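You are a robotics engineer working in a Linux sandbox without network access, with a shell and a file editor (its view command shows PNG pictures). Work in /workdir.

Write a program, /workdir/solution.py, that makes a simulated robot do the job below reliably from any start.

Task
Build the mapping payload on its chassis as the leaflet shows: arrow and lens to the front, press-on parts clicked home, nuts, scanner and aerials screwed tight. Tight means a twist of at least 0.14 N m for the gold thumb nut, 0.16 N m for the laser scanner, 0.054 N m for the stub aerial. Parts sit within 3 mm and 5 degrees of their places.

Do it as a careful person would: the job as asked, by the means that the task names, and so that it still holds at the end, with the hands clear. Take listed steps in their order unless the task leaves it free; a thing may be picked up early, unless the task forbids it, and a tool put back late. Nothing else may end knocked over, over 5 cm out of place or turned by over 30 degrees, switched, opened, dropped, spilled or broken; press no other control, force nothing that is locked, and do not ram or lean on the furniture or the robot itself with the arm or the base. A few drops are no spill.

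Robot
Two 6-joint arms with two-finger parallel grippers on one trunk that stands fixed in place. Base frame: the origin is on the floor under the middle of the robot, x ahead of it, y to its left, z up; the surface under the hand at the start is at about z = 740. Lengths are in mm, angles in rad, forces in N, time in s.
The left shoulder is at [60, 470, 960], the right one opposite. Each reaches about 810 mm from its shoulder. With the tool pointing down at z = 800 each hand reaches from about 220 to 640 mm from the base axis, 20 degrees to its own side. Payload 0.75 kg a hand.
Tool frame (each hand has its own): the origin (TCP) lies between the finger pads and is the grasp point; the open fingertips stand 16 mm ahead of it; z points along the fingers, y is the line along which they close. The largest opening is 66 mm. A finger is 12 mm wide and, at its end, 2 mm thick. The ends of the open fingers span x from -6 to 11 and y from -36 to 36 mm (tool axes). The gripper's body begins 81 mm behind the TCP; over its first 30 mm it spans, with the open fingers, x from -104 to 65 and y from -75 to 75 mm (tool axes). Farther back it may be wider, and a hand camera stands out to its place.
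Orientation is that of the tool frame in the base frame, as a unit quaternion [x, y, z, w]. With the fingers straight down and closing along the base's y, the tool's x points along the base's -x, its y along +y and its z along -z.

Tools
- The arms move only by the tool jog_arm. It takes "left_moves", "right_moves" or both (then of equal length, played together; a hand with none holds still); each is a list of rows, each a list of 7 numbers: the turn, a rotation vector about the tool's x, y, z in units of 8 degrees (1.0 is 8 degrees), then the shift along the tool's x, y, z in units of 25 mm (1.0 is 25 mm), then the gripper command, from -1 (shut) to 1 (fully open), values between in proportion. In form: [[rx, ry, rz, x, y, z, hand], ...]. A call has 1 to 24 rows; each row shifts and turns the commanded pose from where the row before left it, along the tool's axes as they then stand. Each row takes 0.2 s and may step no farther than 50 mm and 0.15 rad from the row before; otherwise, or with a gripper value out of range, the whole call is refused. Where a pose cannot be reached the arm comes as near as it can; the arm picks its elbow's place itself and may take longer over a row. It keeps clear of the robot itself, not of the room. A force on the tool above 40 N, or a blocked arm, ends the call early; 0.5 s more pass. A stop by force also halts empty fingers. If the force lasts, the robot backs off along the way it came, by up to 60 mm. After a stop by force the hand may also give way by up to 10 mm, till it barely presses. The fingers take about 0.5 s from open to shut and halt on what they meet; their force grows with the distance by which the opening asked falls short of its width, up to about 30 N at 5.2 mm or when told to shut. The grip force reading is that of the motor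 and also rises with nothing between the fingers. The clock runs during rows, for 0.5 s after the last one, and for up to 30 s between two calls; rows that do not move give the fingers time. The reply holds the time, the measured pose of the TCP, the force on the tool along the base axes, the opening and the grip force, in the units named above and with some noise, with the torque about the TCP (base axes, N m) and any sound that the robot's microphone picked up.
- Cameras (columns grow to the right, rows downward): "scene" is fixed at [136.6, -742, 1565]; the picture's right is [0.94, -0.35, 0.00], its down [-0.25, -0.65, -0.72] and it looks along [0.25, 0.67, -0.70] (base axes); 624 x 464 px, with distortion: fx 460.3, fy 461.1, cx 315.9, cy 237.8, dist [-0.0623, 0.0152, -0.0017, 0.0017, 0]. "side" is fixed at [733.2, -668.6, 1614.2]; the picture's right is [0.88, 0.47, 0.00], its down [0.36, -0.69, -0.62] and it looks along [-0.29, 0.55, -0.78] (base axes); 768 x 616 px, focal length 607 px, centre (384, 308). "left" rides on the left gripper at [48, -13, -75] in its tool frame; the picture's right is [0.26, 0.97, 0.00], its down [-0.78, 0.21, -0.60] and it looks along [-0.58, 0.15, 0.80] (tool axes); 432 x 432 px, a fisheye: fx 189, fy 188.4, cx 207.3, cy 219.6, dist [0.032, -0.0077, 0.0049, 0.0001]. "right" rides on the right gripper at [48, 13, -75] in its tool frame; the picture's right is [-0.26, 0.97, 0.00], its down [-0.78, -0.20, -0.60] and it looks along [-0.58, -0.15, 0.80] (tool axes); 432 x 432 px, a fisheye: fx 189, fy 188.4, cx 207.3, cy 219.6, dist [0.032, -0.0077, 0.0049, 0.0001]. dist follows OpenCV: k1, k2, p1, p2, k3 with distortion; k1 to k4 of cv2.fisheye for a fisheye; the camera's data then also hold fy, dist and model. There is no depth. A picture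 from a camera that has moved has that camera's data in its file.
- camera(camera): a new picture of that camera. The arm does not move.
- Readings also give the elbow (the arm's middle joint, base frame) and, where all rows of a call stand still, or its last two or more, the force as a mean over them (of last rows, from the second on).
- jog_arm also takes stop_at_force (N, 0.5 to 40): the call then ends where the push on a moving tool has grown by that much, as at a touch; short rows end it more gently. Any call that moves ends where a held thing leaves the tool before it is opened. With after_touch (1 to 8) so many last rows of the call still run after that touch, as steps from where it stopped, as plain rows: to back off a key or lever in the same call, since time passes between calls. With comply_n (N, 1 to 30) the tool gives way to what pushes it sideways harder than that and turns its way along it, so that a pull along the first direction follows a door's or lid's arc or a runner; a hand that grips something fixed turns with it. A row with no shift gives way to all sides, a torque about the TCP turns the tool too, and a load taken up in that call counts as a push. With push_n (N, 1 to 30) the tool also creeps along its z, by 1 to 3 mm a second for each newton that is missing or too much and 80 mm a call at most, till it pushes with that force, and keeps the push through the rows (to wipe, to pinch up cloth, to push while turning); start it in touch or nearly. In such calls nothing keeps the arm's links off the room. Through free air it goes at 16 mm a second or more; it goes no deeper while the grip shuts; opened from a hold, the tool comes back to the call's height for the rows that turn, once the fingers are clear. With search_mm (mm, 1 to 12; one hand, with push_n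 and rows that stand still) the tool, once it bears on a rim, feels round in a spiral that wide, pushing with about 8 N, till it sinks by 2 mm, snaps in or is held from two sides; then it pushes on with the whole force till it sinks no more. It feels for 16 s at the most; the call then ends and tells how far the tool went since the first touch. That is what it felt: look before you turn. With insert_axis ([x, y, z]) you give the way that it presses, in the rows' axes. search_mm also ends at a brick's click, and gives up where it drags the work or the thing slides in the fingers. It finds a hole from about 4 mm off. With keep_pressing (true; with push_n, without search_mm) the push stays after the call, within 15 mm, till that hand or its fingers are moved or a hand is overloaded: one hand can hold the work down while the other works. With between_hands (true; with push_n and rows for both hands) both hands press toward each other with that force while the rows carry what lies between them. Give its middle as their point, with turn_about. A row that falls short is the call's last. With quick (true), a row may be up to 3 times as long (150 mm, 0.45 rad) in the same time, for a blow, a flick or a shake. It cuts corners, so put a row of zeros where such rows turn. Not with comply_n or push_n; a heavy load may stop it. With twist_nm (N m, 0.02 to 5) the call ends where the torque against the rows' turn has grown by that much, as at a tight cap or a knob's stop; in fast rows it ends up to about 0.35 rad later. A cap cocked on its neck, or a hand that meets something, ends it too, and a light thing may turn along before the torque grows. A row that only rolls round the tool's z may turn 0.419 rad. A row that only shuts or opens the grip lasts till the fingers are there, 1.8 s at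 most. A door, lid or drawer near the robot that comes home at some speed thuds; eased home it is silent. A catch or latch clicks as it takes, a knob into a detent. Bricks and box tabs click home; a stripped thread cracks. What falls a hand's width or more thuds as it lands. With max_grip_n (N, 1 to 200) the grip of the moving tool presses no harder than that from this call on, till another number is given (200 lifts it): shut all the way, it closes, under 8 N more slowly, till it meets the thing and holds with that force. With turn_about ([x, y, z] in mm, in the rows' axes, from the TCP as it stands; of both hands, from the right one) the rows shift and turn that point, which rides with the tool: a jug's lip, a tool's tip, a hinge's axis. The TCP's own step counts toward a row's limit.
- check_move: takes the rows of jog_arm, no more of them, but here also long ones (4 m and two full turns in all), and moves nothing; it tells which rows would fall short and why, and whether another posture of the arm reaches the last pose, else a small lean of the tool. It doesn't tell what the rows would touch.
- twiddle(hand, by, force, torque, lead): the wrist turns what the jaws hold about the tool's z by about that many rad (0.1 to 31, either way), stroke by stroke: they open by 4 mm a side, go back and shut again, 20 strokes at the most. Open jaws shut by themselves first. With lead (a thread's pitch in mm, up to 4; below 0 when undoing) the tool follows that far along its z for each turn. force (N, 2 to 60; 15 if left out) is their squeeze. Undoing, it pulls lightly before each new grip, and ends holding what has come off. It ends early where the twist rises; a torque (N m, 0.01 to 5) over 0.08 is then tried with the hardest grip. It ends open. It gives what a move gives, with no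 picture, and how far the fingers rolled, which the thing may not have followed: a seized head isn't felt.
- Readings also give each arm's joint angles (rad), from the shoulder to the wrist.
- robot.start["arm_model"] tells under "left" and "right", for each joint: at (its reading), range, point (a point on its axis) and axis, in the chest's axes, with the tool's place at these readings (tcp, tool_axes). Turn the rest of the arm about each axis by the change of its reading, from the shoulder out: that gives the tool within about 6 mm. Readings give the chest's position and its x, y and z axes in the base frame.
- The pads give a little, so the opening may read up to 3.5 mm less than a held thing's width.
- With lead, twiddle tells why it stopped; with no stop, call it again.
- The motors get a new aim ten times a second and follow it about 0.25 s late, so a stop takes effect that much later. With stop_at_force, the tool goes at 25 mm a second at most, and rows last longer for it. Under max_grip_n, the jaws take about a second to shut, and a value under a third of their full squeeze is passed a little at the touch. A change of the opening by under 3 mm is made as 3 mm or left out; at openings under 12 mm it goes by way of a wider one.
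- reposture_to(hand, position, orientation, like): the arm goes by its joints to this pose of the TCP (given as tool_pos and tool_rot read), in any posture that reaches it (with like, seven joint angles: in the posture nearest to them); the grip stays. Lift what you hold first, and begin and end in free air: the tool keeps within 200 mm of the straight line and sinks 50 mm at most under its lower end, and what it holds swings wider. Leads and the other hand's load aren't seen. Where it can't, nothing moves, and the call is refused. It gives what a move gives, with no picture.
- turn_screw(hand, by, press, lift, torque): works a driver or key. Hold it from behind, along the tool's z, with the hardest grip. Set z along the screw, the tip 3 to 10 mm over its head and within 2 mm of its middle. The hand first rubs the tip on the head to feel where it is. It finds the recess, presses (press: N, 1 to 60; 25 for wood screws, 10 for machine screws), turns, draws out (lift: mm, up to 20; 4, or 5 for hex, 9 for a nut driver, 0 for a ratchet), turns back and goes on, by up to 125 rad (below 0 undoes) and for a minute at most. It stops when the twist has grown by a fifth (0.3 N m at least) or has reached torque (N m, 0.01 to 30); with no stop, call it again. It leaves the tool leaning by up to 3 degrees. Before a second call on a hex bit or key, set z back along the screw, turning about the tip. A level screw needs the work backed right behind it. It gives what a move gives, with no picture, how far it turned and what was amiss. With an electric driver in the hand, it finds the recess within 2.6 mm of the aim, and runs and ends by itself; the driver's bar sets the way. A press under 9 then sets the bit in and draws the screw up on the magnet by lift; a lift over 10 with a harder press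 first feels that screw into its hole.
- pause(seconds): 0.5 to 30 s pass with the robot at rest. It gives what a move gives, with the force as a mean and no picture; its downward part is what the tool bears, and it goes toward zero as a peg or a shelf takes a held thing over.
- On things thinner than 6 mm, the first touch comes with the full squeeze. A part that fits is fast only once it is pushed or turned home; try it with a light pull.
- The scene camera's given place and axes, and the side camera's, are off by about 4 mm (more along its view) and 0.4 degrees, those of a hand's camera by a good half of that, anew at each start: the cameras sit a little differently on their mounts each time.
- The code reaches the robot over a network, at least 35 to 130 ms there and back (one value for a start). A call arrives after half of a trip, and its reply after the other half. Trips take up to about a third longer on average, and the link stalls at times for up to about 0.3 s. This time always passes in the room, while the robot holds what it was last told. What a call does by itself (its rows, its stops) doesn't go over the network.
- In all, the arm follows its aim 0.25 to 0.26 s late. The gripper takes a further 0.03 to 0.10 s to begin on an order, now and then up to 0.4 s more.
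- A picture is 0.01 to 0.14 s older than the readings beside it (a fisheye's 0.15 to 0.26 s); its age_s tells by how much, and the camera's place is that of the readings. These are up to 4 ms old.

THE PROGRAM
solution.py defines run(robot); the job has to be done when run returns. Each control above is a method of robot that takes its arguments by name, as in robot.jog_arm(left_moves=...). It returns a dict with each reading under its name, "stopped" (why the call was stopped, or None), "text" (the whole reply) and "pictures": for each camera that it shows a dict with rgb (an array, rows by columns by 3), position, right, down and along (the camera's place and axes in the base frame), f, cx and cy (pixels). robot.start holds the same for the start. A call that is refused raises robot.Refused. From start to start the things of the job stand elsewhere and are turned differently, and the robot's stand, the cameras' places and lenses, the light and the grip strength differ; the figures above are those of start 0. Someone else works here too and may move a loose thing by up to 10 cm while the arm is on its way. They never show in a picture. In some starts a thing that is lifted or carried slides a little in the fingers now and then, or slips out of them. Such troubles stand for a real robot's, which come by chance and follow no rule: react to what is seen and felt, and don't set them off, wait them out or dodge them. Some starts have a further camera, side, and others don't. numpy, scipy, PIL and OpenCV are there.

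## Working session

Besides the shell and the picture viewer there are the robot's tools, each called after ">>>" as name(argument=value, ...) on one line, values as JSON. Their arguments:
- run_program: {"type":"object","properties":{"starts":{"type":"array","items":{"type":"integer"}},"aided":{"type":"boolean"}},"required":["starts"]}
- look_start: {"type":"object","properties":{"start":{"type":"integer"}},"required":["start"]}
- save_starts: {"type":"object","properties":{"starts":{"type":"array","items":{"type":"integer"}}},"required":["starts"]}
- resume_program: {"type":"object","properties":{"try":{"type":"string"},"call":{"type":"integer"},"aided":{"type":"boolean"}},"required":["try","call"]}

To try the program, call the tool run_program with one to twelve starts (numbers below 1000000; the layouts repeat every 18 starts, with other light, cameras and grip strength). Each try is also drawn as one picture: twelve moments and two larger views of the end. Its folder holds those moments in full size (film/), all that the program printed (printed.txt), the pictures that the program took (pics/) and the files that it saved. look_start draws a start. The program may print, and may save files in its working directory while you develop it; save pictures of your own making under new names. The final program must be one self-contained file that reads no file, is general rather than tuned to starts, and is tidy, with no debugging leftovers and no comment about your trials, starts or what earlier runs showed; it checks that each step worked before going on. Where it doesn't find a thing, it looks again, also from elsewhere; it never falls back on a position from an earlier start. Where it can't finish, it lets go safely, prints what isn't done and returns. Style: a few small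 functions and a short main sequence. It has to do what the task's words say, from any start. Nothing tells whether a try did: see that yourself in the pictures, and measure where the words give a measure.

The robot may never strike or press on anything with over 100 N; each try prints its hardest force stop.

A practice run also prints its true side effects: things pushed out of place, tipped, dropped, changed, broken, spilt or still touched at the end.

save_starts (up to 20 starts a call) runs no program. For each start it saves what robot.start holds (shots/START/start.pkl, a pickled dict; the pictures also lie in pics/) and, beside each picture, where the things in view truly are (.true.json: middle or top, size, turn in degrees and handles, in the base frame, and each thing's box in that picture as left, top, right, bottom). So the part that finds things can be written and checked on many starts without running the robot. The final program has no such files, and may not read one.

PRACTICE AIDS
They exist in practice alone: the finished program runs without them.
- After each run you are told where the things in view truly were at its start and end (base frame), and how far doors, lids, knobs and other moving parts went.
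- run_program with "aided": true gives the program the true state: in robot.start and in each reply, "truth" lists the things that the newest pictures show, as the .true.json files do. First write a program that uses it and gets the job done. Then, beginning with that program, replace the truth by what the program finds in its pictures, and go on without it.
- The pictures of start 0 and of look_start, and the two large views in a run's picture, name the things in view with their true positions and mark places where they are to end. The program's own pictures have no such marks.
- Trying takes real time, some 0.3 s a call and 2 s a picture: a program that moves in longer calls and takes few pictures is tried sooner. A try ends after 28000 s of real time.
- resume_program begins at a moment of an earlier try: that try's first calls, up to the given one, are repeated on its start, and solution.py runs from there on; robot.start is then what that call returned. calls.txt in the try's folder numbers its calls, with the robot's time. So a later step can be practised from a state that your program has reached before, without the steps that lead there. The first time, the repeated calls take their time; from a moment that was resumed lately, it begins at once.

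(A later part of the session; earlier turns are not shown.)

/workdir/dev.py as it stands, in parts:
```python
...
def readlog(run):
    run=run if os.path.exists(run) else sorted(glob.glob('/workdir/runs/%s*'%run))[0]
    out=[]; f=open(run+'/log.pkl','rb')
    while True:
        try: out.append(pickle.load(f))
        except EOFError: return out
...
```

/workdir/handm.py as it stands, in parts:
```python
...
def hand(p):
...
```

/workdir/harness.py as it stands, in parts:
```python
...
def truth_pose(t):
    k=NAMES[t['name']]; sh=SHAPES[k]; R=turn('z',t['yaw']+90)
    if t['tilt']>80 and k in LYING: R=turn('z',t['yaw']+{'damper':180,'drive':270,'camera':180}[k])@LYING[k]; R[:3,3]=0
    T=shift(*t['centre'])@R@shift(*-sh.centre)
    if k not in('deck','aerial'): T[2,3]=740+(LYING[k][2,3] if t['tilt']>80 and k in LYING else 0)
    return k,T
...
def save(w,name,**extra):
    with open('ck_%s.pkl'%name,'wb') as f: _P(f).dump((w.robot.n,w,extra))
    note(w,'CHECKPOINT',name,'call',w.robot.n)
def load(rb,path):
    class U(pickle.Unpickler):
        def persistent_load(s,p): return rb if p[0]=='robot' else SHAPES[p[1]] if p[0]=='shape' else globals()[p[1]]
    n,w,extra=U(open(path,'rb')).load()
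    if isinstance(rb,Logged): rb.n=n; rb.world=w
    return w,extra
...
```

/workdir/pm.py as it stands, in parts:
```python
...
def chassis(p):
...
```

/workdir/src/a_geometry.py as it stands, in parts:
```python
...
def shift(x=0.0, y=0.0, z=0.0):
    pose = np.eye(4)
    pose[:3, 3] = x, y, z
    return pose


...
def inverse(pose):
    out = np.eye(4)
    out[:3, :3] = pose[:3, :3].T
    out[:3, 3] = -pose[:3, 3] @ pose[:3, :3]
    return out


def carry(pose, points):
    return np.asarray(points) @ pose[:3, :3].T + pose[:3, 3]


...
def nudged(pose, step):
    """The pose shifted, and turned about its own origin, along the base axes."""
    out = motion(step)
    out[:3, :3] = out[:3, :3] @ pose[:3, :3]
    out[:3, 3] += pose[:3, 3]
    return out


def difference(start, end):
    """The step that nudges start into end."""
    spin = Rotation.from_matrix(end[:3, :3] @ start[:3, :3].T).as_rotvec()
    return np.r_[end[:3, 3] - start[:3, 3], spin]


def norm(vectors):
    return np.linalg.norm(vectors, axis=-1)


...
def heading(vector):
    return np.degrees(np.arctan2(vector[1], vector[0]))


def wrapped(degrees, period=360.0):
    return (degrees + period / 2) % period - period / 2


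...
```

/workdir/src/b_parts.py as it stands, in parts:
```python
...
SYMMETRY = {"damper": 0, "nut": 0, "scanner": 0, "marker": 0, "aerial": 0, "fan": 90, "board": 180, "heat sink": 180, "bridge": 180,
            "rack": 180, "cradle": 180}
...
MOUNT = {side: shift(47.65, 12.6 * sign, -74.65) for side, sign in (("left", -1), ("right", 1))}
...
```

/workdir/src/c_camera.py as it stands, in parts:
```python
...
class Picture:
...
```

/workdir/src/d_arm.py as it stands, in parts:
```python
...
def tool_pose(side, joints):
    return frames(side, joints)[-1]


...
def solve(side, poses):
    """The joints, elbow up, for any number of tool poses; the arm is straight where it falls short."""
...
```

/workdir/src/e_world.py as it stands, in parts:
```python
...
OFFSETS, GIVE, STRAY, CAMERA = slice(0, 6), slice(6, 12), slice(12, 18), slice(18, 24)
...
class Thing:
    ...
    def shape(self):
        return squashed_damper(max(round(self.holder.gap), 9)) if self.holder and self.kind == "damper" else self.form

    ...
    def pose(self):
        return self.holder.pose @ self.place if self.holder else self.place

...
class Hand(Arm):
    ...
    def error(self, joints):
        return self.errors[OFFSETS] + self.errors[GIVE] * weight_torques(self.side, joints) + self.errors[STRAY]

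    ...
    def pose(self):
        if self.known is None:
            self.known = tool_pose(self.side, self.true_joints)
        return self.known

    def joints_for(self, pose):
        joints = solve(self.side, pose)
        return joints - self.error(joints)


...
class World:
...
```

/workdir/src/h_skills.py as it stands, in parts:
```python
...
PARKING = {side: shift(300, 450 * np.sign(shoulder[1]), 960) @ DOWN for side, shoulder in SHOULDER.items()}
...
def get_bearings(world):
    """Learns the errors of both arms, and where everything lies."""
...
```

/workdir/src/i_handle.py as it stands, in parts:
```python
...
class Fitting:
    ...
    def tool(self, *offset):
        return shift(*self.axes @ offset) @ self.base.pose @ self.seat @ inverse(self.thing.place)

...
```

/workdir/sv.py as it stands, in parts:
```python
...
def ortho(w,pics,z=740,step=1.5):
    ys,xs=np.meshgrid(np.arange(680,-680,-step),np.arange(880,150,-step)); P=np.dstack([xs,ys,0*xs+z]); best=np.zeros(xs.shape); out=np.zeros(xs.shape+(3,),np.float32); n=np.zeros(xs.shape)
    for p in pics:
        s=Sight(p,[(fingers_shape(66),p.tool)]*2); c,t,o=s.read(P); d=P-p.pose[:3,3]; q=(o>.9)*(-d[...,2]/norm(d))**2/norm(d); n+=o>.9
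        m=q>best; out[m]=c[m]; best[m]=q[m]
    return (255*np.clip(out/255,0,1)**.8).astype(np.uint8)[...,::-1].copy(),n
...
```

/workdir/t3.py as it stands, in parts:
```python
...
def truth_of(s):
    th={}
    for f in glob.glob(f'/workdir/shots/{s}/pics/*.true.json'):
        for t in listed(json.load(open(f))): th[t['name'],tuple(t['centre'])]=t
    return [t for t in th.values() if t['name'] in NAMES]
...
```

```bash
cd /workdir; cat src/j_screw.py src/k_job.py; cat build.py harness.py e9.py ed.py
```

```text
# ----------------------------------------------------------------------------
# Screwing: strokes about the upright axis of the thread, with the tool leaning as need be
# ----------------------------------------------------------------------------

Thread = collections.namedtuple("Thread", "pitch turns twist squeeze")
THREADS = {"nut": Thread(0.8, 6, 0.14, 200), "scanner": Thread(1.27, 4, 0.16, 14), "aerial": Thread(0.7, 3, 0.054, 200)}


def about(point, degrees):
    return shift(*point) @ turn("z", degrees) @ shift(*-point)


def swing(hand, tool, pivot, start, end, push=None):
    """Turns a tool pose about an upright axis from one angle to another."""
    angles = start + (end - start) * eased(int(abs(end - start) / 7.4) + 4)
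    path = np.array([hand.joints_for(about(pivot, angle) @ tool) for angle in angles])
    if np.abs(np.diff([hand.joints, *path], axis=0)).max() > 1:
        raise Setback(f"the {hand.side} wrist cannot turn that far")
    hand.lead(path, 0, push)


def twist(hand):
    """The torque against a clockwise turn about the upright, as the wrist feels it."""
    return hand.torque @ hand.pose[:3, 2] / hand.pose[2, 2]


def regrip(fitting, hold, stroke, width, looking):
    """Opens the fingers, takes them back by a stroke and shuts them on the part again."""
    world, thing, hand = fitting.world, fitting.thing, fitting.hand
    hand.grip(width + 10)
    swing(hand, thing.pose @ hold.grip.pose, thing.pose[:3, 3], -stroke, 0)
    world.doubt[thing.slot, thing.slot] += spread(0, 0.3, 0, 0)
    if looking and fitting.look() < 0.2:
        raise Setback(f"the {thing.kind} has left its thread")
    note(world, "regrip", carry(hand.pose, TIP) - carry(thing.pose @ hold.grip.pose, TIP))
    if norm(carry(hand.pose, TIP) - carry(thing.pose @ hold.grip.pose, TIP)) > 1.5:
        glide(hand, thing.pose @ hold.grip.pose)
    hand.grip(0, max_grip_n=THREADS[thing.kind].squeeze)
    if abs(hand.gap - width) > 4:
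        raise Setback(f"the fingers missed the {thing.kind}")


def screw(fitting, hold):
    """Turns a part that stands on its thread, stroke by stroke, till it is tight and the pads slip on it."""
    world, thing, hand, thread = fitting.world, fitting.thing, fitting.hand, THREADS[fitting.thing.kind]
    world.attach(thing, fitting.base, shift(z=fitting.offset[2]) @ fitting.seat, spread(0.3, 1.0, 0.5, 0.1))
    hand.load, width, twists, turns, firm = None, hand.gap, [], 0, 0
    while True:
        stroke, tool, pivot = min(hold.stroke, 90) if firm else hold.stroke, hand.pose, thing.pose[:3, 3]
        swing(hand, tool, pivot, 0, -stroke, bent(hand, pivot, 3 if turns < 1 else 0.5))
        if hand.stopped:
            raise Setback(f"the {hand.side} arm was held up")
        turns += stroke / 360
        twists.append(twist(hand))
        rise = twists[-1] - np.median(twists[:max(len(twists) // 2, 1)])
        firm = firm + 1 if rise > 1.1 * thread.twist and turns > thread.turns - 1 else 0
        note(world, "stroke", turns, "twist", twists[-1], rise, "lag", (hand.joints - hand.aim)[5] * 1e3, difference(about(pivot, -stroke) @ tool, hand.pose) * DEG, hand.force, hand.gap)
        if firm > 1 and turns > thread.turns + 0.3 or turns > thread.turns + 2.5:
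            break
        thing.place = shift(z=-np.clip(fitting.offset[2], 0, thread.pitch * stroke / 360)) @ thing.place
        regrip(fitting, hold, stroke, width, len(twists) % 2)
    hand.grip(width + 10, max_grip_n=200)
    let_go(world, hand, 0)
    if fitting.look() < 0.2 or fitting.offset[2] > (2.5 if firm else 1.2):
        raise Setback(f"the {thing.kind} does not get tight")
# ----------------------------------------------------------------------------
# The job: each part, what it goes on, its seat there, and how far above the seat it meets the rim
# ----------------------------------------------------------------------------

Step = collections.namedtuple("Step", "kind base seat rim")
JOB = (
    [Step("damper", "chassis", shift(x, y, PLATE_Z), 6) for x, y in DAMPER_PINS]
    + [Step("deck", "chassis", shift(z=PLATE_Z + 17), 5.8),
       Step("board", "deck", shift(z=3.3), 4.6),
       Step("heat sink", "board", shift(z=9.5), 6.7),
       Step("fan", "heat sink", shift(z=14), 4),
       Step("camera", "deck", shift(0, -78, 3.3), 4.5),
       Step("motion sensor", "deck", shift(0, 79, 3.3), 4.5),
       Step("bridge", "deck", shift(z=3.3), 58.6)]
    + [Step("nut", "bridge", shift(0, y, 46), 13) for y in DECK_STUDS]
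    + [Step("scanner", "bridge", shift(z=46), 7.5),
       Step("drive", "chassis", shift(-54, 0, PLATE_Z), 11.7)]
    + [Step("marker", "chassis", shift(x, y, PLATE_Z + height), 4.5) for x, y, height in POSTS]
    + [Step("aerial", "chassis", shift(x, y, PLATE_Z + 3.7), 7.3) for x, y in AERIAL_STUDS])

CLICKING = ("damper", "board", "fan", "camera", "drive", "marker")


def misfit(fitting):
    """How far the released part is seen to be off its seat at the worst, sideways and upward."""
    thing, seat = fitting.thing, fitting.base.pose @ fitting.seat
    points = thing.shape.points * ([1, 1, 1] if SYMMETRY.get(thing.kind, 360) else [0, 0, 1])
    misses = carry(thing.pose, points) - carry(seat, points)
    note(fitting.world, "misfit", norm(misses[:, :2]).max(), misses[:, 2].max(), truly(fitting.world, thing))
    return norm(misses[:, :2]).max(), misses[:, 2].max()


def press(fitting):
    """Presses a part that is in its opening home, lets go, and sees to it that it sits."""
    world, thing, hand = fitting.world, fitting.thing, fitting.hand
    clicking = thing.kind in CLICKING
    force_home(world, hand, thing.pose[:3, 3], 15 if clicking else 6, 1)
    let_go(world, hand)
    seen = fitting.look()
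    across, up = misfit(fitting)
    if not (clicking and fitting.snapped) and (seen < 0.25 or across > 3):
        raise Setback(f"the {thing.kind} is not on its seat")
    if not fitting.snapped if clicking else up > 2.5:
        push_on(world, thing, 33 if clicking else 12, 1)
    for part in reversed([part for part in world.built if part.kind in CLICKING]):
        if world.clicks < 0:
            push_on(world, part, 24, 0)
    if not fitting.snapped if clicking else up > 2.5:
        raise Setback(f"the {thing.kind} is not yet home")


def in_opening(thing, seat, rim):
    """Whether a part already stands in its opening, the right way round."""
    misses = np.array([difference(seat @ variant, thing.pose) for variant in variants(thing.kind)])
    return norm(misses[0, :2]) < 3 and -3 < misses[0, 2] < min(rim, 9) and norm(misses[:, 3:]).min() < 0.2


def install(world, thing, step):
    base = next(part for part in world.things if part.kind == step.base)
    if thing.lost or not inspect(world, thing):
        search(world, thing)
    goal = (Turning if step.kind in THREADS else Station)(world, thing, base.pose @ step.seat, 8).check()
    placed = in_opening(thing, goal.pose, step.rim)
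    hold = goal.hold(*lowest(goal.cost)) if placed else bring(world, thing, goal)
    if placed:
        grasp(world, thing, hold, 8)
    fitting = Fitting(world, thing, base, step.seat @ inverse(goal.pose) @ hold.part, step.rim)
    if not placed:
        fitting.enter()
    if step.kind in THREADS:
        screw(fitting, hold)
    else:
        press(fitting)
    world.attach(thing, base, fitting.seat, spread(0.5, 0.6, 0.4, 0.4))
    world.built.append(thing)
    fitting.look()


def recover(world):
    """Frees both hands: what they hold goes back on the table."""
    for hand in world.hands:
        for _ in range(3):
            with contextlib.suppress(Setback):
                if not hand.load and hand.opening == 0 and hand.gap > 1.5:
                    hand.grip(hand.gap + 12, max_grip_n=200)
                if not parked(hand):
                    glide(hand, shift(z=np.clip(950 - hand.pose[2, 3], 0, 70)) @ hand.pose, free=False)
                    hand.anchor()
                if hand.load:
                    look(world, hand, hand.load)
                    put_aside(world, hand)
                break


def build(world, step):
    """Builds one part in, with several tries; tells whether that worked."""
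    seat = (next(part for part in world.things if part.kind == step.base).pose @ step.seat)[:3, 3]
    for hand in world.hands:
        hand.clicks = 0
    for _ in range(8):
        loose = [part for part in world.things if part.kind == step.kind and part not in world.built]
        thing = min(loose, key=lambda part: norm(part.centre - seat) + 200 * (part.setbacks // 3))
        try:
            install(world, thing, step)
            return True
        except Setback as setback:
            note(world, "SETBACK", setback)
            thing.setbacks += 1
            recover(world)
    return False


def run(robot):
    world, left = World(robot), list(JOB)
    try:
        get_bearings(world)
        while left and build(world, left[0]):
            left.pop(0)
    except Setback as setback:
        print(f"Stopped: {setback}.")
    recover(world)
    for hand in world.hands:
        with contextlib.suppress(Setback):
            park(world, hand)
    print("Not built in: " + ", ".join(step.kind for step in left) + "." if left else "The payload is built.")
"""python3 build.py [exp-file]: writes solution.py from src (and the dev harness when an experiment is named)."""
import glob,sys
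parts=sorted(glob.glob('/workdir/src/[a-y]_*.py'))
text='\n\n'.join(open(f).read().strip('\n')+'\n' for f in parts)
if len(sys.argv)>1:
    text="import os\nos.environ['OMP_NUM_THREADS']=os.environ['OPENBLAS_NUM_THREADS']='1'\n"+text+'\n\n'+open('/workdir/harness.py').read()+'\n\n'+open(sys.argv[1]).read()
    for a in sys.argv[2:]: text+='\n'+a+'\n'
compile(text,'solution.py','exec'); open('/workdir/solution.py','w').write(text); print(len(text.splitlines()),'lines')
# ---- development harness (logging, checkpoints, truth) ----
import pickle,time,io,traceback
np.set_printoptions(precision=2,suppress=True,linewidth=200)
NAMES={'marker ball':'marker','sensor deck':'deck','red heat sink':'heat sink','orange motion sensor':'motion sensor','blue bridge':'bridge','blue damper':'damper','computer board':'board','small fan':'fan','white camera':'camera','gold thumb nut':'nut','laser scanner':'scanner','red data drive':'drive','stub aerial':'aerial'}
def truth_pose(t):
    k=NAMES[t['name']]; sh=SHAPES[k]; R=turn('z',t['yaw']+90)
    if t['tilt']>80 and k in LYING: R=turn('z',t['yaw']+{'damper':180,'drive':270,'camera':180}[k])@LYING[k]; R[:3,3]=0
    T=shift(*t['centre'])@R@shift(*-sh.centre)
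    if k not in('deck','aerial'): T[2,3]=740+(LYING[k][2,3] if t['tilt']>80 and k in LYING else 0)
    return k,T
def listed(t): return t['things'] if isinstance(t,dict) else (t or [])
class Logged:
    def __init__(s,robot,n=0):
        s.robot=robot; s.start=robot.start; s.Refused=robot.Refused; s.n=n; s.f=open('log.pkl','wb'); s.world=None; s.truth=listed(robot.start.get('truth')); s.clock=0
    def put(s,**k): pickle.dump(dict(n=s.n,**k),s.f); s.f.flush()
    def __getattr__(s,name):
        if name.startswith('_'): raise AttributeError(name)
        def call(**k):
            r=getattr(s.robot,name)(**k); s.n+=1; s.clock=r.get('clock',s.clock)
            if r.get('truth'): s.truth=listed(r['truth'])
            if r.get('heard') or r.get('stopped'): open('notes.txt','a').write('%d %.0fs ** %s %s\n'%(s.n,s.clock,r.get('heard'),(r.get('stopped') or '')[:150]))
            s.put(what=name,args=k,reply={a:b for a,b in r.items() if a!='pictures' or name=='camera'},aims={h.side:h.aim.copy() for h in s.world.hands} if s.world else None)
            return r
        return call
_fit=World.fit
def _logfit(w,pic,thing,*a,**k):
    before=(thing or pic.hand).pose.copy(); cam0=w.camera_pose(pic.hand); w.surprise=-1; q=_fit(w,pic,thing,*a,**k)
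    if isinstance(w.robot,Logged) and k.get('learn',True):
        w.robot.put(what='fit',shot=getattr(pic,'shot',None),side=pic.hand.side,kind=thing.kind if thing else 'fingers',q=q,surprise=w.surprise,before=before,cam0=cam0,after=(thing or pic.hand).pose.copy(),cam=w.camera_pose(pic.hand),
            tool=pic.hand.pose.copy(),gap=pic.hand.gap,things=[(t.kind,t.pose.copy()) for t in w.things if not t.lost],index=[t for t in w.things if not t.lost].index(thing) if thing else -1)
    return q
World.fit=_logfit
_shoot=World.shoot
def _logshoot(w,hand):
    p=_shoot(w,hand); p.shot=w.robot.n; return p
World.shoot=_logshoot
DEG=np.array([1,1,1,57.3,57.3,57.3])
def truly(w,x):
    c=[t for t in getattr(w.robot,'truth',[]) if NAMES.get(t['name'])==x.kind]
    if not c: return ''
    t=min(c,key=lambda t:norm(np.array(t['centre'])-x.centre)); T=truth_pose(t)[1]
    return 'TRUE %s d%s yaw %.0f(%.0f) tilt %.0f(%.0f) foot %.0f'%(np.int32(t['centre']),np.int32((x.centre-t['centre']).round()),t['yaw'],wrapped(np.degrees(difference(T,x.pose)[5]),SYMMETRY.get(x.kind,360) or 360),t['tilt'],np.degrees(np.arccos(x.pose[2,2].clip(-1,1))),t['foot_top_z'][0])
def note(w,*a):
    if not isinstance(w.robot,Logged): return
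    t=' '.join(('%.2f'%x if isinstance(x,float) else str(x)) for x in a); w.robot.put(what='note',text=t)
    with open('notes.txt','a') as f: f.write('%d %.0fs %s\n'%(w.robot.n,w.robot.clock,t))
class _P(pickle.Pickler):
    def persistent_id(s,o):
        if isinstance(o,Logged): return ('robot',)
        if isinstance(o,Shape):
            for k,v in SHAPES.items():
                if v is o: return ('shape',k)
        if isinstance(o,type) and o.__name__ in('World','Hand','Thing','Shape','Solid','Grip','Hold','Leg'): return ('class',o.__name__)
def save(w,name,**extra):
    with open('ck_%s.pkl'%name,'wb') as f: _P(f).dump((w.robot.n,w,extra))
    note(w,'CHECKPOINT',name,'call',w.robot.n)
def load(rb,path):
    class U(pickle.Unpickler):
        def persistent_load(s,p): return rb if p[0]=='robot' else SHAPES[p[1]] if p[0]=='shape' else globals()[p[1]]
    n,w,extra=U(open(path,'rb')).load()
    if isinstance(rb,Logged): rb.n=n; rb.world=w
    return w,extra
def run(robot):
    rb=Logged(robot)
    try: experiment(rb)
    except Exception: print(traceback.format_exc()[-700:])
def experiment(rb):
    if rb.start['clock']>0:
        w,ex=load(rb,CK); first=ex['step']; exec(PRE)
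    else:
        w=World(rb); rb.world=w; get_bearings(w); first=0
        for x in w.things: note(w,'stock',x.kind,'LOST' if x.lost else '',x.centre,truly(w,x))
    done=[]
    for i in (STEPS or range(first,len(JOB))):
        save(w,'step%d'%i,step=i)
        if not build(w,JOB[i]): print('FAILED at',i,JOB[i].kind); break
    save(w,'end',step=i+1); recover(w)
    for h in w.hands: park(w,h)
    print('setbacks',[(x.kind,x.setbacks) for x in w.things if x.setbacks],'clicks',w.clicks,'cpu %.0f'%time.process_time())
CK=None; STEPS=None; PRE=''
def sub(f,a,b,n=1):
    p='/workdir/src/'+f+'.py'; t=open(p).read(); assert t.count(a)>=1 and (n==0 or t.count(a)==n),(f,t.count(a),a[:60]); open(p,'w').write(t.replace(a,b))
```

```bash
cd /workdir; cat dev.py t9.py sv.py t3.py | head -120; ls runs | tail -30; grep -h -m1 CHECKPOINT runs/029_*/notes.txt; du -sh runs; df -h . | tail -1
```

```text
"""Loads the source parts into one namespace for offline work."""
import os,glob,pickle,json,sys,time
os.environ['OMP_NUM_THREADS']=os.environ['OPENBLAS_NUM_THREADS']='1'
for _f in sorted(glob.glob('/workdir/src/[a-y]_*.py')): exec(compile(open(_f).read(),_f,'exec'))
np.set_printoptions(precision=2,suppress=True,linewidth=200)
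from plot import grid,panel
def overlay(pic,items,T,half,n=400,raw=False,label=''):
    """items: list of (points in base, colour)"""
    eye=pic.pose[:3,3]; z=np.array(T,float)-eye; d=norm(z); z/=d; x=np.cross(z,UP)
    if norm(x)<.2: x=-pic.pose[:3,0]-z*(z@-pic.pose[:3,0])
    x=unit(x); y=np.cross(z,x); f=n/2/half*d
    g=(np.stack(np.meshgrid(np.arange(n),np.arange(n)),-1)-n/2+.5)/f
    uv=pic.project(eye+100*(z+g[...,:1]*x+g[...,1:]*y)).astype(np.float32)
    im=cv2.remap(pic.rgb,uv,None,cv2.INTER_CUBIC); im=(255*np.clip(im/255,0,1)**.75).astype(np.uint8)[...,::-1].copy()
    for P,col in items:
        if not len(P): continue
        q=(np.asarray(P)-eye)@np.c_[x,y,z]; q=q[q[:,2]>1]; u=q[:,:2]/q[:,2:]*f+n/2-.5
        for a in u[np.abs(u).max(1)<5000]: cv2.circle(im,(int(round(a[0]*16)),int(round(a[1]*16))),12,col,-1,cv2.LINE_AA,4)
    cv2.putText(im,str(label),(3,14),0,.45,(0,255,255)); return im
def raw(pic,items=(),k=2,label=''):
    im=cv2.resize((255*np.clip(pic.rgb/255,0,1)**.75).astype(np.uint8)[...,::-1].copy(),None,fx=k,fy=k,interpolation=cv2.INTER_CUBIC)
    for P,col in items:
        if len(P):
            for a in (pic.project(np.asarray(P))+.5)*k-.5: cv2.circle(im,(int(round(a[0]*16)),int(round(a[1]*16))),12,col,-1,cv2.LINE_AA,4)
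    cv2.putText(im,str(label),(3,14),0,.45,(0,255,255)); return im
exec(compile(open('/workdir/harness.py').read(),'harness.py','exec'))
def readlog(run):
    run=run if os.path.exists(run) else sorted(glob.glob('/workdir/runs/%s*'%run))[0]
    out=[]; f=open(run+'/log.pkl','rb')
    while True:
        try: out.append(pickle.load(f))
        except EOFError: return out
def shapeof(k): return SHAPES.get(k)
def fitview(log,i,half=None,n=330,bare=False):
    """overlay of fit record i: red = before, green = after"""
    r=log[i]; c=[x for x in log[:i] if x['what']=='camera'][-1]; pic=Picture(c['reply']['pictures'][r['side']])
    items=[]
    for col,cam,T in (((0,0,255),r['cam0'],r['before']),((0,255,0),r['cam'],r['after'])):
        sc=[(shapeof(k),p) for k,p in r['things'] if shapeof(k)]+[(fingers_shape(round(r['gap']*2)/2),r['tool'])]
        ix=r['index'] if r['index']>=0 else len(sc)-1
        if r['index']>=0: ix=sum(1 for k,p in r['things'][:ix] if shapeof(k))
        sc[ix]=(sc[ix][0],T); pic.pose=cam; e=Edges(pic,sc,ix,200)
        items.append((carry(r['cam']@inverse(cam)@T,e.points),col))
    sh=sc[ix][0]
    return overlay(pic,[] if bare else items,carry(r['after'],sh.centre),half or sh.radius*1.25+6,n,label='%d %s q%.2f s%.0f'%(r['n'],r['kind'],r['q'] or 0,r['surprise']))
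from sv import *
def judge(w,truth):
    out=[]
    for x in w.things:
        c=[T for k,T in truth if k==x.kind]; sh=x.shape; bad='LOST' if x.lost else ''
        if c:
            T=min(c,key=lambda T:norm(carry(T,sh.centre)-x.centre)); d=x.centre-carry(T,sh.centre); yaw=wrapped(np.degrees(difference(T,x.pose)[5]),SYMMETRY.get(x.kind,360) or (360 if x.kind=='damper' else 1))
            if norm(d)>14 or abs(yaw)>12: bad+='!!%s%.0f'%(d.round().astype(int),yaw)
        if x.kind=='deck': bad+=' z%.0f tilt%.0f'%(carry(x.pose,sh.points)[:,2].min(),np.degrees(np.arccos(x.pose[2,2])))
        if x.kind=='marker': bad+=str(x.pose[:3,3].round().astype(int))
        if bad: out.append(x.kind[:4]+' '+bad)
    return '; '.join(out)
def drawn(w,pics):
    im,_=ortho(w,pics,step=1.8); px=lambda P:np.c_[(680-P[:,1])/1.8,(880-P[:,0])/1.8].astype(np.int32)
    for x in w.known: cv2.polylines(im,[cv2.convexHull(px(carry(x.pose,x.shape.points)))],True,(0,0,255))
    return im
if __name__=='__main__':
  for run in sys.argv[1:]:
    w,pics=surveyed(run); t0=time.time(); truth=[truth_pose(t) for t in truth_of(int(run.split('start')[1]))]
    truth+=[('rack',w.chassis.pose@shift(17,-273)),('cradle',w.chassis.pose@shift(97,283)),('aerial',w.chassis.pose@shift(17,-349,8))]
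    take_stock(w,pics)
    print(run,'%.0fs'%(time.time()-t0),np.array(w.table).ravel(),judge(w,truth),flush=True); cv2.imwrite('v/s%s.png'%run.split('start')[1],drawn(w,pics))
from dev import *
from t3 import truth_of
import dev
class R: pass
def surveyed(run):
    run=sorted(glob.glob('/workdir/runs/%s'%run))[0]
    w,ex=load(R(),run+'/ck_end.pkl'); log=readlog(run); cams=[r['reply']['pictures'] for r in log if r['what']=='camera']
    pics=[]
    for side,joints,pose in ex['pics']:
        h=[h for h in w.hands if h.side==side][0]
        d=min([c[side] for c in cams if side in c],key=lambda d:norm(solve(side,Picture.__new__(Picture).__class__ and raw_pose(d)@inverse(MOUNT[side]))-joints))
        p=Picture(d); p.hand=h; p.moment=[(joints if x is h else x.joints.copy(),66) for x in w.hands]; p.tool=tool_pose(side,joints+h.error(joints)-h.errors[STRAY]); p.pose=p.tool@nudged(MOUNT[side],h.errors[CAMERA]); pics.append(p)
    return w,pics
def raw_pose(d):
    T=shift(*d['position']); T[:3,:3]=np.c_[d['right'],d['down'],d['along']]; return T
def ortho(w,pics,z=740,step=1.5):
    ys,xs=np.meshgrid(np.arange(680,-680,-step),np.arange(880,150,-step)); P=np.dstack([xs,ys,0*xs+z]); best=np.zeros(xs.shape); out=np.zeros(xs.shape+(3,),np.float32); n=np.zeros(xs.shape)
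    for p in pics:
        s=Sight(p,[(fingers_shape(66),p.tool)]*2); c,t,o=s.read(P); d=P-p.pose[:3,3]; q=(o>.9)*(-d[...,2]/norm(d))**2/norm(d); n+=o>.9
        m=q>best; out[m]=c[m]; best[m]=q[m]
    return (255*np.clip(out/255,0,1)**.8).astype(np.uint8)[...,::-1].copy(),n
if __name__=='__main__':
    ims=[]
    for r in sys.argv[1:]:
        w,pics=surveyed(r); im,n=ortho(w,pics); ims.append(im)
    cv2.imwrite('v/m.png',np.vstack([np.hstack(ims[i:i+2]) for i in range(0,len(ims),2)]))
from dev import *
class R:
    def reposture_to(s,**k): return s.start
def truth_of(s):
    th={}
    for f in glob.glob(f'/workdir/shots/{s}/pics/*.true.json'):
        for t in listed(json.load(open(f))): th[t['name'],tuple(t['centre'])]=t
    return [t for t in th.values() if t['name'] in NAMES]
ZD=PLATE_Z+16; ZT=ZD+3
SEATS=[('damper',shift(x,y,PLATE_Z)) for x,y in DAMPER_PINS]+[('deck',shift(z=ZD)),('board',shift(z=ZT)),('heat sink',shift(z=ZT+9.3)),('fan',shift(z=ZT+22.7)),('camera',shift(0,-78,ZT)),('motion sensor',shift(0,79,ZT)),
 ('bridge',shift(z=ZT))]+[('nut',shift(0,y,ZT+46)) for y in DECK_STUDS]+[('scanner',shift(z=ZT+46))]+[('marker',shift(x,y,PLATE_Z+h)) for x,y,h in POSTS]+[('drive',shift(-54,0,PLATE_Z))]+[('aerial',shift(x,y,PLATE_Z+3.7)) for x,y in AERIAL_STUDS]
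def world_of(s):
    rb=R(); rb.start=pickle.load(open(f'shots/{s}/start.pkl','rb')); rb.truth=truth_of(s); w=truth_world(rb)
    for y in (-480,-530): w.add('marker',shift(260,y,740),spread(3,.3,.3,3))
    return w,w.chassis
def lean(T): return np.degrees(np.arccos(-T[2,2]))*np.sign(T[2,0])
if __name__=='__main__':
  for s in map(int,sys.argv[1:]):
    w,ch=world_of(s); t0=time.time(); out=[]
    for k,seat in SEATS:
        c=[t for t in w.things if t.kind==k and not t.built]
        if not c: continue
        x=min(c,key=lambda t:norm(t.centre-(ch.pose@seat)[:3,3])); g=Station(w,x,ch.pose@seat,8).check(); txt=k[:6]+':'; st=Station(w,x,x.pose,14).check()
        for _ in range(4):
            c,a,b,done=plan(w,x,g.pose)
            txt+='%s%.0f>%.0f'%(a.hand.side[0],lean(a.part@a.grip.pose),lean(b.part@b.grip.pose))+('(%.1f)'%c if done else ',')
            x.place=b.part
024_start6
025_start6
026_start0
026_start1
026_start2
026_start3
026_start4
026_start5
026_start6
026_start7
026_start8
027_start10
027_start11
027_start12
027_start13
027_start14
027_start15
027_start16
027_start17
027_start9
028_start6
029_start11
029_start13
029_start16
029_start17
029_start2
029_start4
029_start5
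029_start8
029_start9
62 122s CHECKPOINT step0 call 62
64 128s CHECKPOINT step0 call 64
63 120s CHECKPOINT step0 call 63
64 119s CHECKPOINT step0 call 64
64 119s CHECKPOINT step0 call 64
64 119s CHECKPOINT step0 call 64
64 122s CHECKPOINT step0 call 64
64 123s CHECKPOINT step0 call 64
65 127s CHECKPOINT step0 call 65
3.6G	runs
/dev/vda        252G  5.2G   76G   7% /
```

```bash
cd /workdir; cat > e10.py <<'EOF'
_stock=take_stock
def experiment(rb):
    global take_stock
    w=World(rb); rb.world=w
    def keep(w,pics):
        save(w,'survey',pics=[(p.hand.side,p.moment,p.shot) for p in pics])
    take_stock=keep
    get_bearings(w)
    print('cpu %.0f'%time.process_time())
EOF
cat > sv2.py <<'EOF'
from dev import *
from t3 import truth_of
from sv import ortho, raw_pose
class R: pass
def surveyed(run):
    run=sorted(glob.glob('/workdir/runs/%s'%run))[0]; log=readlog(run); cams={r['n']:r['reply']['pictures'] for r in log if r['what']=='camera'}
    if os.path.exists(run+'/ck_survey.pkl'):
        w,ex=load(R(),run+'/ck_survey.pkl'); lst=ex['pics']
    else:
        w,ex=load(R(),run+'/ck_step0.pkl'); n0=pickle.load(open(run+'/log.pkl','rb')) and [r['n'] for r in log if r['what']=='note' and 'CHECKPOINT step0' in r['text']][0]
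        w.things=[w.chassis]; w.doubt=w.doubt[:54,:54].copy(); w.table=None; lst=[]
        for h in w.hands:
            for n in [n for n in cams if n<=n0 and h.side in cams[n]][-7:]:
                j=solve(h.side,Picture(cams[n][h.side]).pose@inverse(MOUNT[h.side]))
                lst.append((h.side,[(j,66) if x is h else (x.joints_for(PARKING[x.side]),66) for x in w.hands],n))
    pics=[]
    for side,moment,n in lst:
        h=[h for h in w.hands if h.side==side][0]; p=Picture(cams[n][side]); p.hand=h; p.moment=moment; p.shot=n; j=moment[w.hands.index(h)][0]
        p.tool=tool_pose(side,j+h.error(j)-h.errors[STRAY]); p.pose=p.tool@nudged(MOUNT[side],h.errors[CAMERA]); pics.append(p)
    return w,pics
def judge(w,truth):
    out=[]
    for x in w.things:
        c=[T for k,T in truth if k==x.kind]; sh=x.shape; bad='LOST' if x.lost else ''
        if c:
            T=min(c,key=lambda T:norm(carry(T,sh.centre)-x.centre)); d=x.centre-carry(T,sh.centre); yaw=wrapped(np.degrees(difference(T,x.pose)[5]),SYMMETRY.get(x.kind,360) or (360 if x.kind=='damper' else 1))
            if norm(d)>14 or abs(yaw)>12: bad+='!!%s%.0f'%(d.round().astype(int),yaw)
        if x.kind=='deck': bad+=' z%.0f tilt%.0f'%(carry(x.pose,sh.points)[:,2].min(),np.degrees(np.arccos(x.pose[2,2])))
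        if x.kind=='marker': bad+=str(x.pose[:3,3].round().astype(int))
        if x.kind=='leaflet': bad+=str(x.pose[:2,3].round().astype(int))+'%.0f'%heading(x.pose[:3,0])
        if bad: out.append(x.kind[:4]+' '+bad)
    return '; '.join(out)
def drawn(w,pics):
    im,_=ortho(w,pics,step=1.8); px=lambda P:np.c_[(680-P[:,1])/1.8,(880-P[:,0])/1.8].astype(np.int32)
    for x in w.known:
        h=cv2.convexHull(px(carry(x.pose,x.shape.points))); cv2.polylines(im,[h],True,(0,0,255)); cv2.putText(im,x.kind[:3],tuple(int(v) for v in h[0,0]),0,.35,(255,0,0))
    return im
if __name__=='__main__':
  for run in sys.argv[1:]:
    w,pics=surveyed(run); t0=time.time(); s=int(run.split('start')[1]); truth=[truth_pose(t) for t in truth_of(s%18)]
    truth+=[('rack',w.chassis.pose@shift(17,-273)),('cradle',w.chassis.pose@shift(97,283)),('aerial',w.chassis.pose@shift(17,-349,8))]
    take_stock(w,pics)
    print(run,s%18,'%.0fs'%(time.time()-t0),np.array(w.table).ravel(),judge(w,truth),flush=True); cv2.imwrite('v/s%s.png'%s,drawn(w,pics))
EOF
python3 sv2.py 029_start9 & python3 sv2.py 029_start11; wait; python3 -c "
import cv2,numpy as np
cv2.imwrite('v/m.png',np.vstack([cv2.imread('v/s9.png'),cv2.imread('v/s11.png')]))"
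python3 - <<'EOF'
import json,glob
for s in range(18):
    th={}
    for f in glob.glob(f'/workdir/shots/{s}/pics/*.true.json'):
        j=json.load(open(f))
        for t in (j['things'] if isinstance(j,dict) else j): th[t['name']]=t
    if s==0: print(list(th), [k for k in j if k!='things'] if isinstance(j,dict) else '')
    print(s,[(n,t['centre'],t['yaw']) for n,t in th.items() if 'leaf' in n or 'sheet' in n])
EOF
```

```text
029_start11 11 11s [ 198. -600.  858.  512.] leaf [ 707 -218]5; scan !![ 278 1002    0]0; deck !![-320  384   -1]56 z741 tilt19; aeri !![  0 956  -8]0; nut !![198 574   0]0; mark [677 105 740]; mark [ 324 -157  740]
029_start9 9 12s [ 198. -576.  858.  600.] leaf [ 537 -263]-23; brid !![516 257   0]62; scan !![319 366   0]0; deck  z752 tilt1; crad LOST!![ -98 -283    0]-0; driv LOST!![180 412   0]4; came !![456 221   0]-80; aeri !![255 193  -8]0; aeri !![280 308  -9]-0; damp !![-1 -3  0]-176; mark [384  32 740]; mark [849 192 740]
['sensor deck', 'red heat sink', 'orange motion sensor', 'blue bridge', 'blue damper', 'computer board', 'small fan', 'white camera', 'gold thumb nut', 'laser scanner', 'red data drive', 'stub aerial'] ['time_s']
0 []
1 []
2 []
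3 []
4 []
5 []
6 []
7 []
8 []
9 []
10 []
11 []
12 []
13 []
14 []
15 []
16 []
17 []
```

View /workdir/v/m.png

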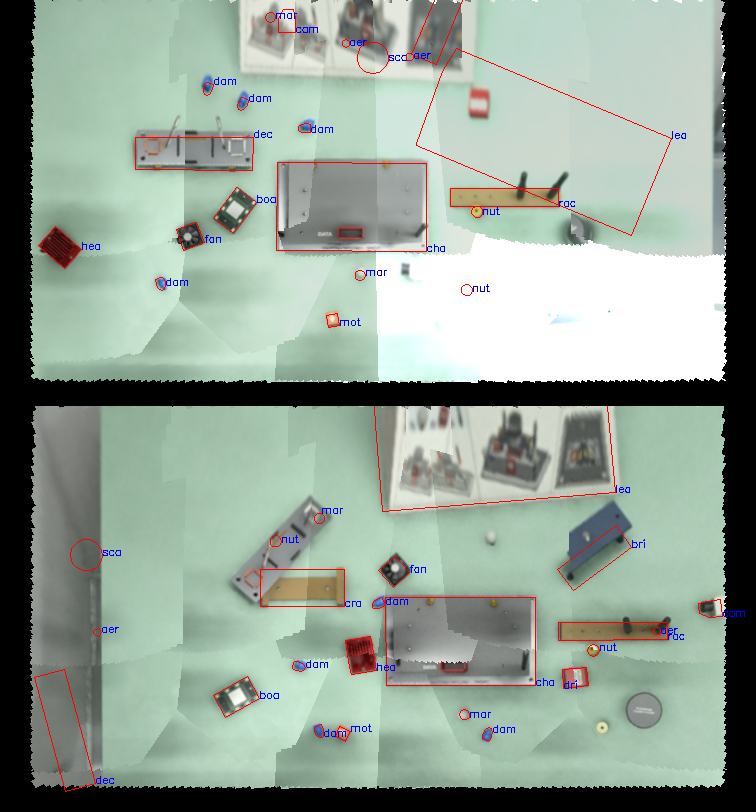

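```bash
cd /workdir; cat > q2.py <<'EOF'
from sv2 import *
run=sys.argv[1]; w,pics=surveyed(run); log=readlog(run); cams={r['n']:r['reply']['pictures'] for r in log if r['what']=='camera'}
ims=[]
for p in pics[7:] if len(sys.argv)<3 else pics[:7]:
    d=cams[p.shot][p.hand.side]; r=np.asarray(d['rgb']); print(p.shot,(p.rgb.reshape(-1,3).mean(0)/r.reshape(-1,3).mean(0)))
    ims.append(cv2.resize(r[...,::-1],(330,330),interpolation=cv2.INTER_AREA))
ims.append(ims[0]*0); cv2.imwrite('v/m.png',np.vstack([np.hstack(ims[:4]),np.hstack(ims[4:])]))
EOF
python3 q2.py 029_start9
```

```text
53 [0.87 0.89 0.84]
55 [0.78 0.82 0.76]
57 [0.79 0.8  0.76]
59 [2.16 2.18 2.03]
61 [2.15 2.2  2.11]
63 [1.06 1.06 1.08]
65 [1.8  1.79 1.69]
```

View /workdir/v/m.png

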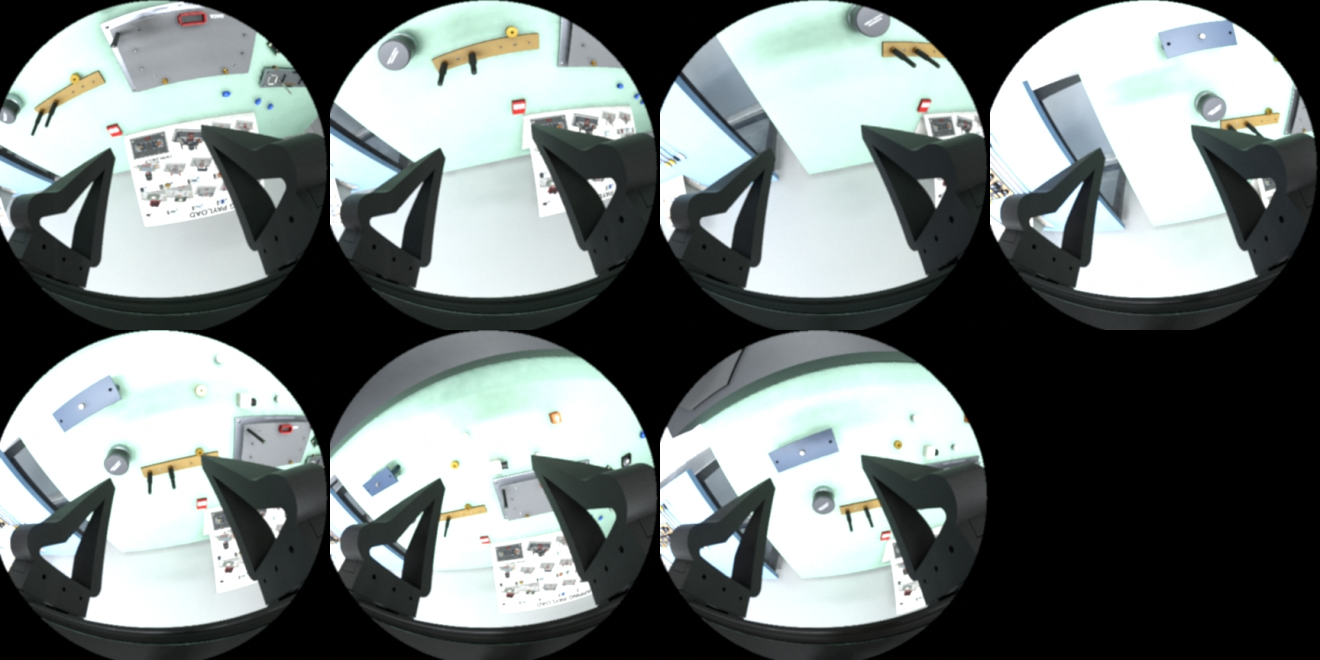

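>>> save_starts(starts=[18,19,20,21,22,23,24,25,26,27,28,29,30,31,32,33,34,35,36,37])

```text
shots/18: start.pkl, pics/000_scene.true.json, pics/000_right.true.json, pics/000_left.true.json, pics/000_side.true.json
shots/19: start.pkl, pics/000_scene.true.json, pics/000_right.true.json, pics/000_left.true.json, pics/000_side.true.json
shots/20: start.pkl, pics/000_scene.true.json, pics/000_right.true.json, pics/000_left.true.json, pics/000_side.true.json
shots/21: start.pkl, pics/000_scene.true.json, pics/000_right.true.json, pics/000_left.true.json, pics/000_side.true.json
shots/22: start.pkl, pics/000_scene.true.json, pics/000_right.true.json, pics/000_left.true.json, pics/000_side.true.json
shots/23: start.pkl, pics/000_scene.true.json, pics/000_right.true.json, pics/000_left.true.json, pics/000_side.true.json
shots/24: start.pkl, pics/000_scene.true.json, pics/000_right.true.json, pics/000_left.true.json, pics/000_side.true.json
shots/25: start.pkl, pics/000_scene.true.json, pics/000_right.true.json, pics/000_left.true.json, pics/000_side.true.json
shots/26: start.pkl, pics/000_scene.true.json, pics/000_right.true.json, pics/000_left.true.json, pics/000_side.true.json
shots/27: start.pkl, pics/000_scene.true.json, pics/000_right.true.json, pics/000_left.true.json, pics/000_side.true.json
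shots/28: start.pkl, pics/000_scene.true.json, pics/000_right.true.json, pics/000_left.true.json, pics/000_side.true.json
shots/29: start.pkl, pics/000_scene.true.json, pics/000_right.true.json, pics/000_left.true.json, pics/000_side.true.json
shots/30: start.pkl, pics/000_scene.true.json, pics/000_right.true.json, pics/000_left.true.json, pics/000_side.true.json
shots/31: start.pkl, pics/000_scene.true.json, pics/000_right.true.json, pics/000_left.true.json, pics/000_side.true.json
shots/32: start.pkl, pics/000_scene.true.json, pics/000_right.true.json, pics/000_left.true.json, pics/000_side.true.json
shots/33: start.pkl, pics/000_scene.true.json, pics/000_right.true.json, pics/000_left.true.json, pics/000_side.true.json
shots/34: start.pkl, pics/000_scene.true.json, pics/000_right.true.json, pics/000_left.true.json, pics/000_side.true.json
shots/35: start.pkl, pics/000_scene.true.json, pics/000_right.true.json, pics/000_left.true.json, pics/000_side.true.json
shots/36: start.pkl, pics/000_scene.true.json, pics/000_right.true.json, pics/000_left.true.json, pics/000_side.true.json
shots/37: start.pkl, pics/000_scene.true.json, pics/000_right.true.json, pics/000_left.true.json, pics/000_side.true.json
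```

>>> save_starts(starts=[38,39,40,41,42,43,44,45,46,47,48,49,50,51,52,53,54,55,56,57])

```text
shots/38: start.pkl, pics/000_scene.true.json, pics/000_right.true.json, pics/000_left.true.json, pics/000_side.true.json
shots/39: start.pkl, pics/000_scene.true.json, pics/000_right.true.json, pics/000_left.true.json, pics/000_side.true.json
shots/40: start.pkl, pics/000_scene.true.json, pics/000_right.true.json, pics/000_left.true.json, pics/000_side.true.json
shots/41: start.pkl, pics/000_scene.true.json, pics/000_right.true.json, pics/000_left.true.json, pics/000_side.true.json
shots/42: start.pkl, pics/000_scene.true.json, pics/000_right.true.json, pics/000_left.true.json, pics/000_side.true.json
shots/43: start.pkl, pics/000_scene.true.json, pics/000_right.true.json, pics/000_left.true.json, pics/000_side.true.json
shots/44: start.pkl, pics/000_scene.true.json, pics/000_right.true.json, pics/000_left.true.json, pics/000_side.true.json
shots/45: start.pkl, pics/000_scene.true.json, pics/000_right.true.json, pics/000_left.true.json, pics/000_side.true.json
shots/46: start.pkl, pics/000_scene.true.json, pics/000_right.true.json, pics/000_left.true.json, pics/000_side.true.json
shots/47: start.pkl, pics/000_scene.true.json, pics/000_right.true.json, pics/000_left.true.json, pics/000_side.true.json
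shots/48: start.pkl, pics/000_scene.true.json, pics/000_right.true.json, pics/000_left.true.json, pics/000_side.true.json
shots/49: start.pkl, pics/000_scene.true.json, pics/000_right.true.json, pics/000_left.true.json, pics/000_side.true.json
shots/50: start.pkl, pics/000_scene.true.json, pics/000_right.true.json, pics/000_left.true.json, pics/000_side.true.json
shots/51: start.pkl, pics/000_scene.true.json, pics/000_right.true.json, pics/000_left.true.json, pics/000_side.true.json
shots/52: start.pkl, pics/000_scene.true.json, pics/000_right.true.json, pics/000_left.true.json, pics/000_side.true.json
shots/53: start.pkl, pics/000_scene.true.json, pics/000_right.true.json, pics/000_left.true.json, pics/000_side.true.json
shots/54: start.pkl, pics/000_scene.true.json, pics/000_right.true.json, pics/000_left.true.json, pics/000_side.true.json
shots/55: start.pkl, pics/000_scene.true.json, pics/000_right.true.json, pics/000_left.true.json, pics/000_side.true.json
shots/56: start.pkl, pics/000_scene.true.json, pics/000_right.true.json, pics/000_left.true.json, pics/000_side.true.json
shots/57: start.pkl, pics/000_scene.true.json, pics/000_right.true.json, pics/000_left.true.json, pics/000_side.true.json
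```

```bash
cd /workdir; python3 - <<'EOF'
import cv2,numpy as np
ims=[]
for s in range(0,56):
    row=[]
    for side in('left','right'):
        im=cv2.imread(f'shots/{s}/pics/000_{side}.png')[:260]
        im=cv2.resize(im,(100,60),interpolation=cv2.INTER_AREA); row.append(im)
    r=np.hstack(row); cv2.putText(r,str(s),(88,12),0,.45,(0,0,255)); ims.append(r)
cv2.imwrite('v/m.png',np.vstack([np.hstack(ims[i:i+7]) for i in range(0,56,7)]))
EOF
```

```text
(no output)
```

View /workdir/v/m.png

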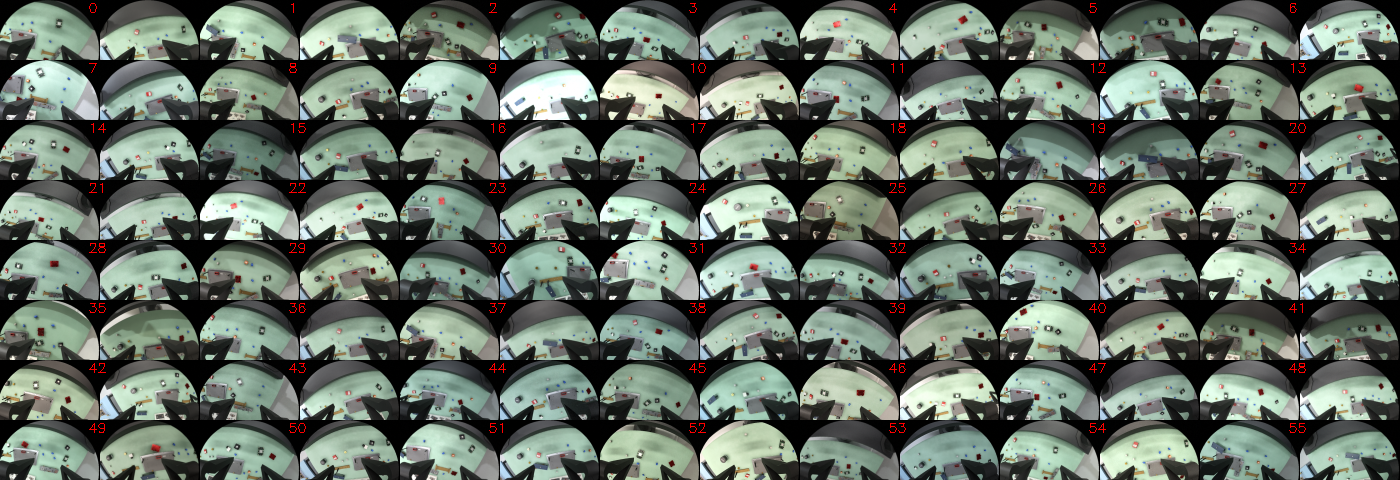

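```bash
cd /workdir; python3 build.py e10.py
```

```text
2203 lines
```

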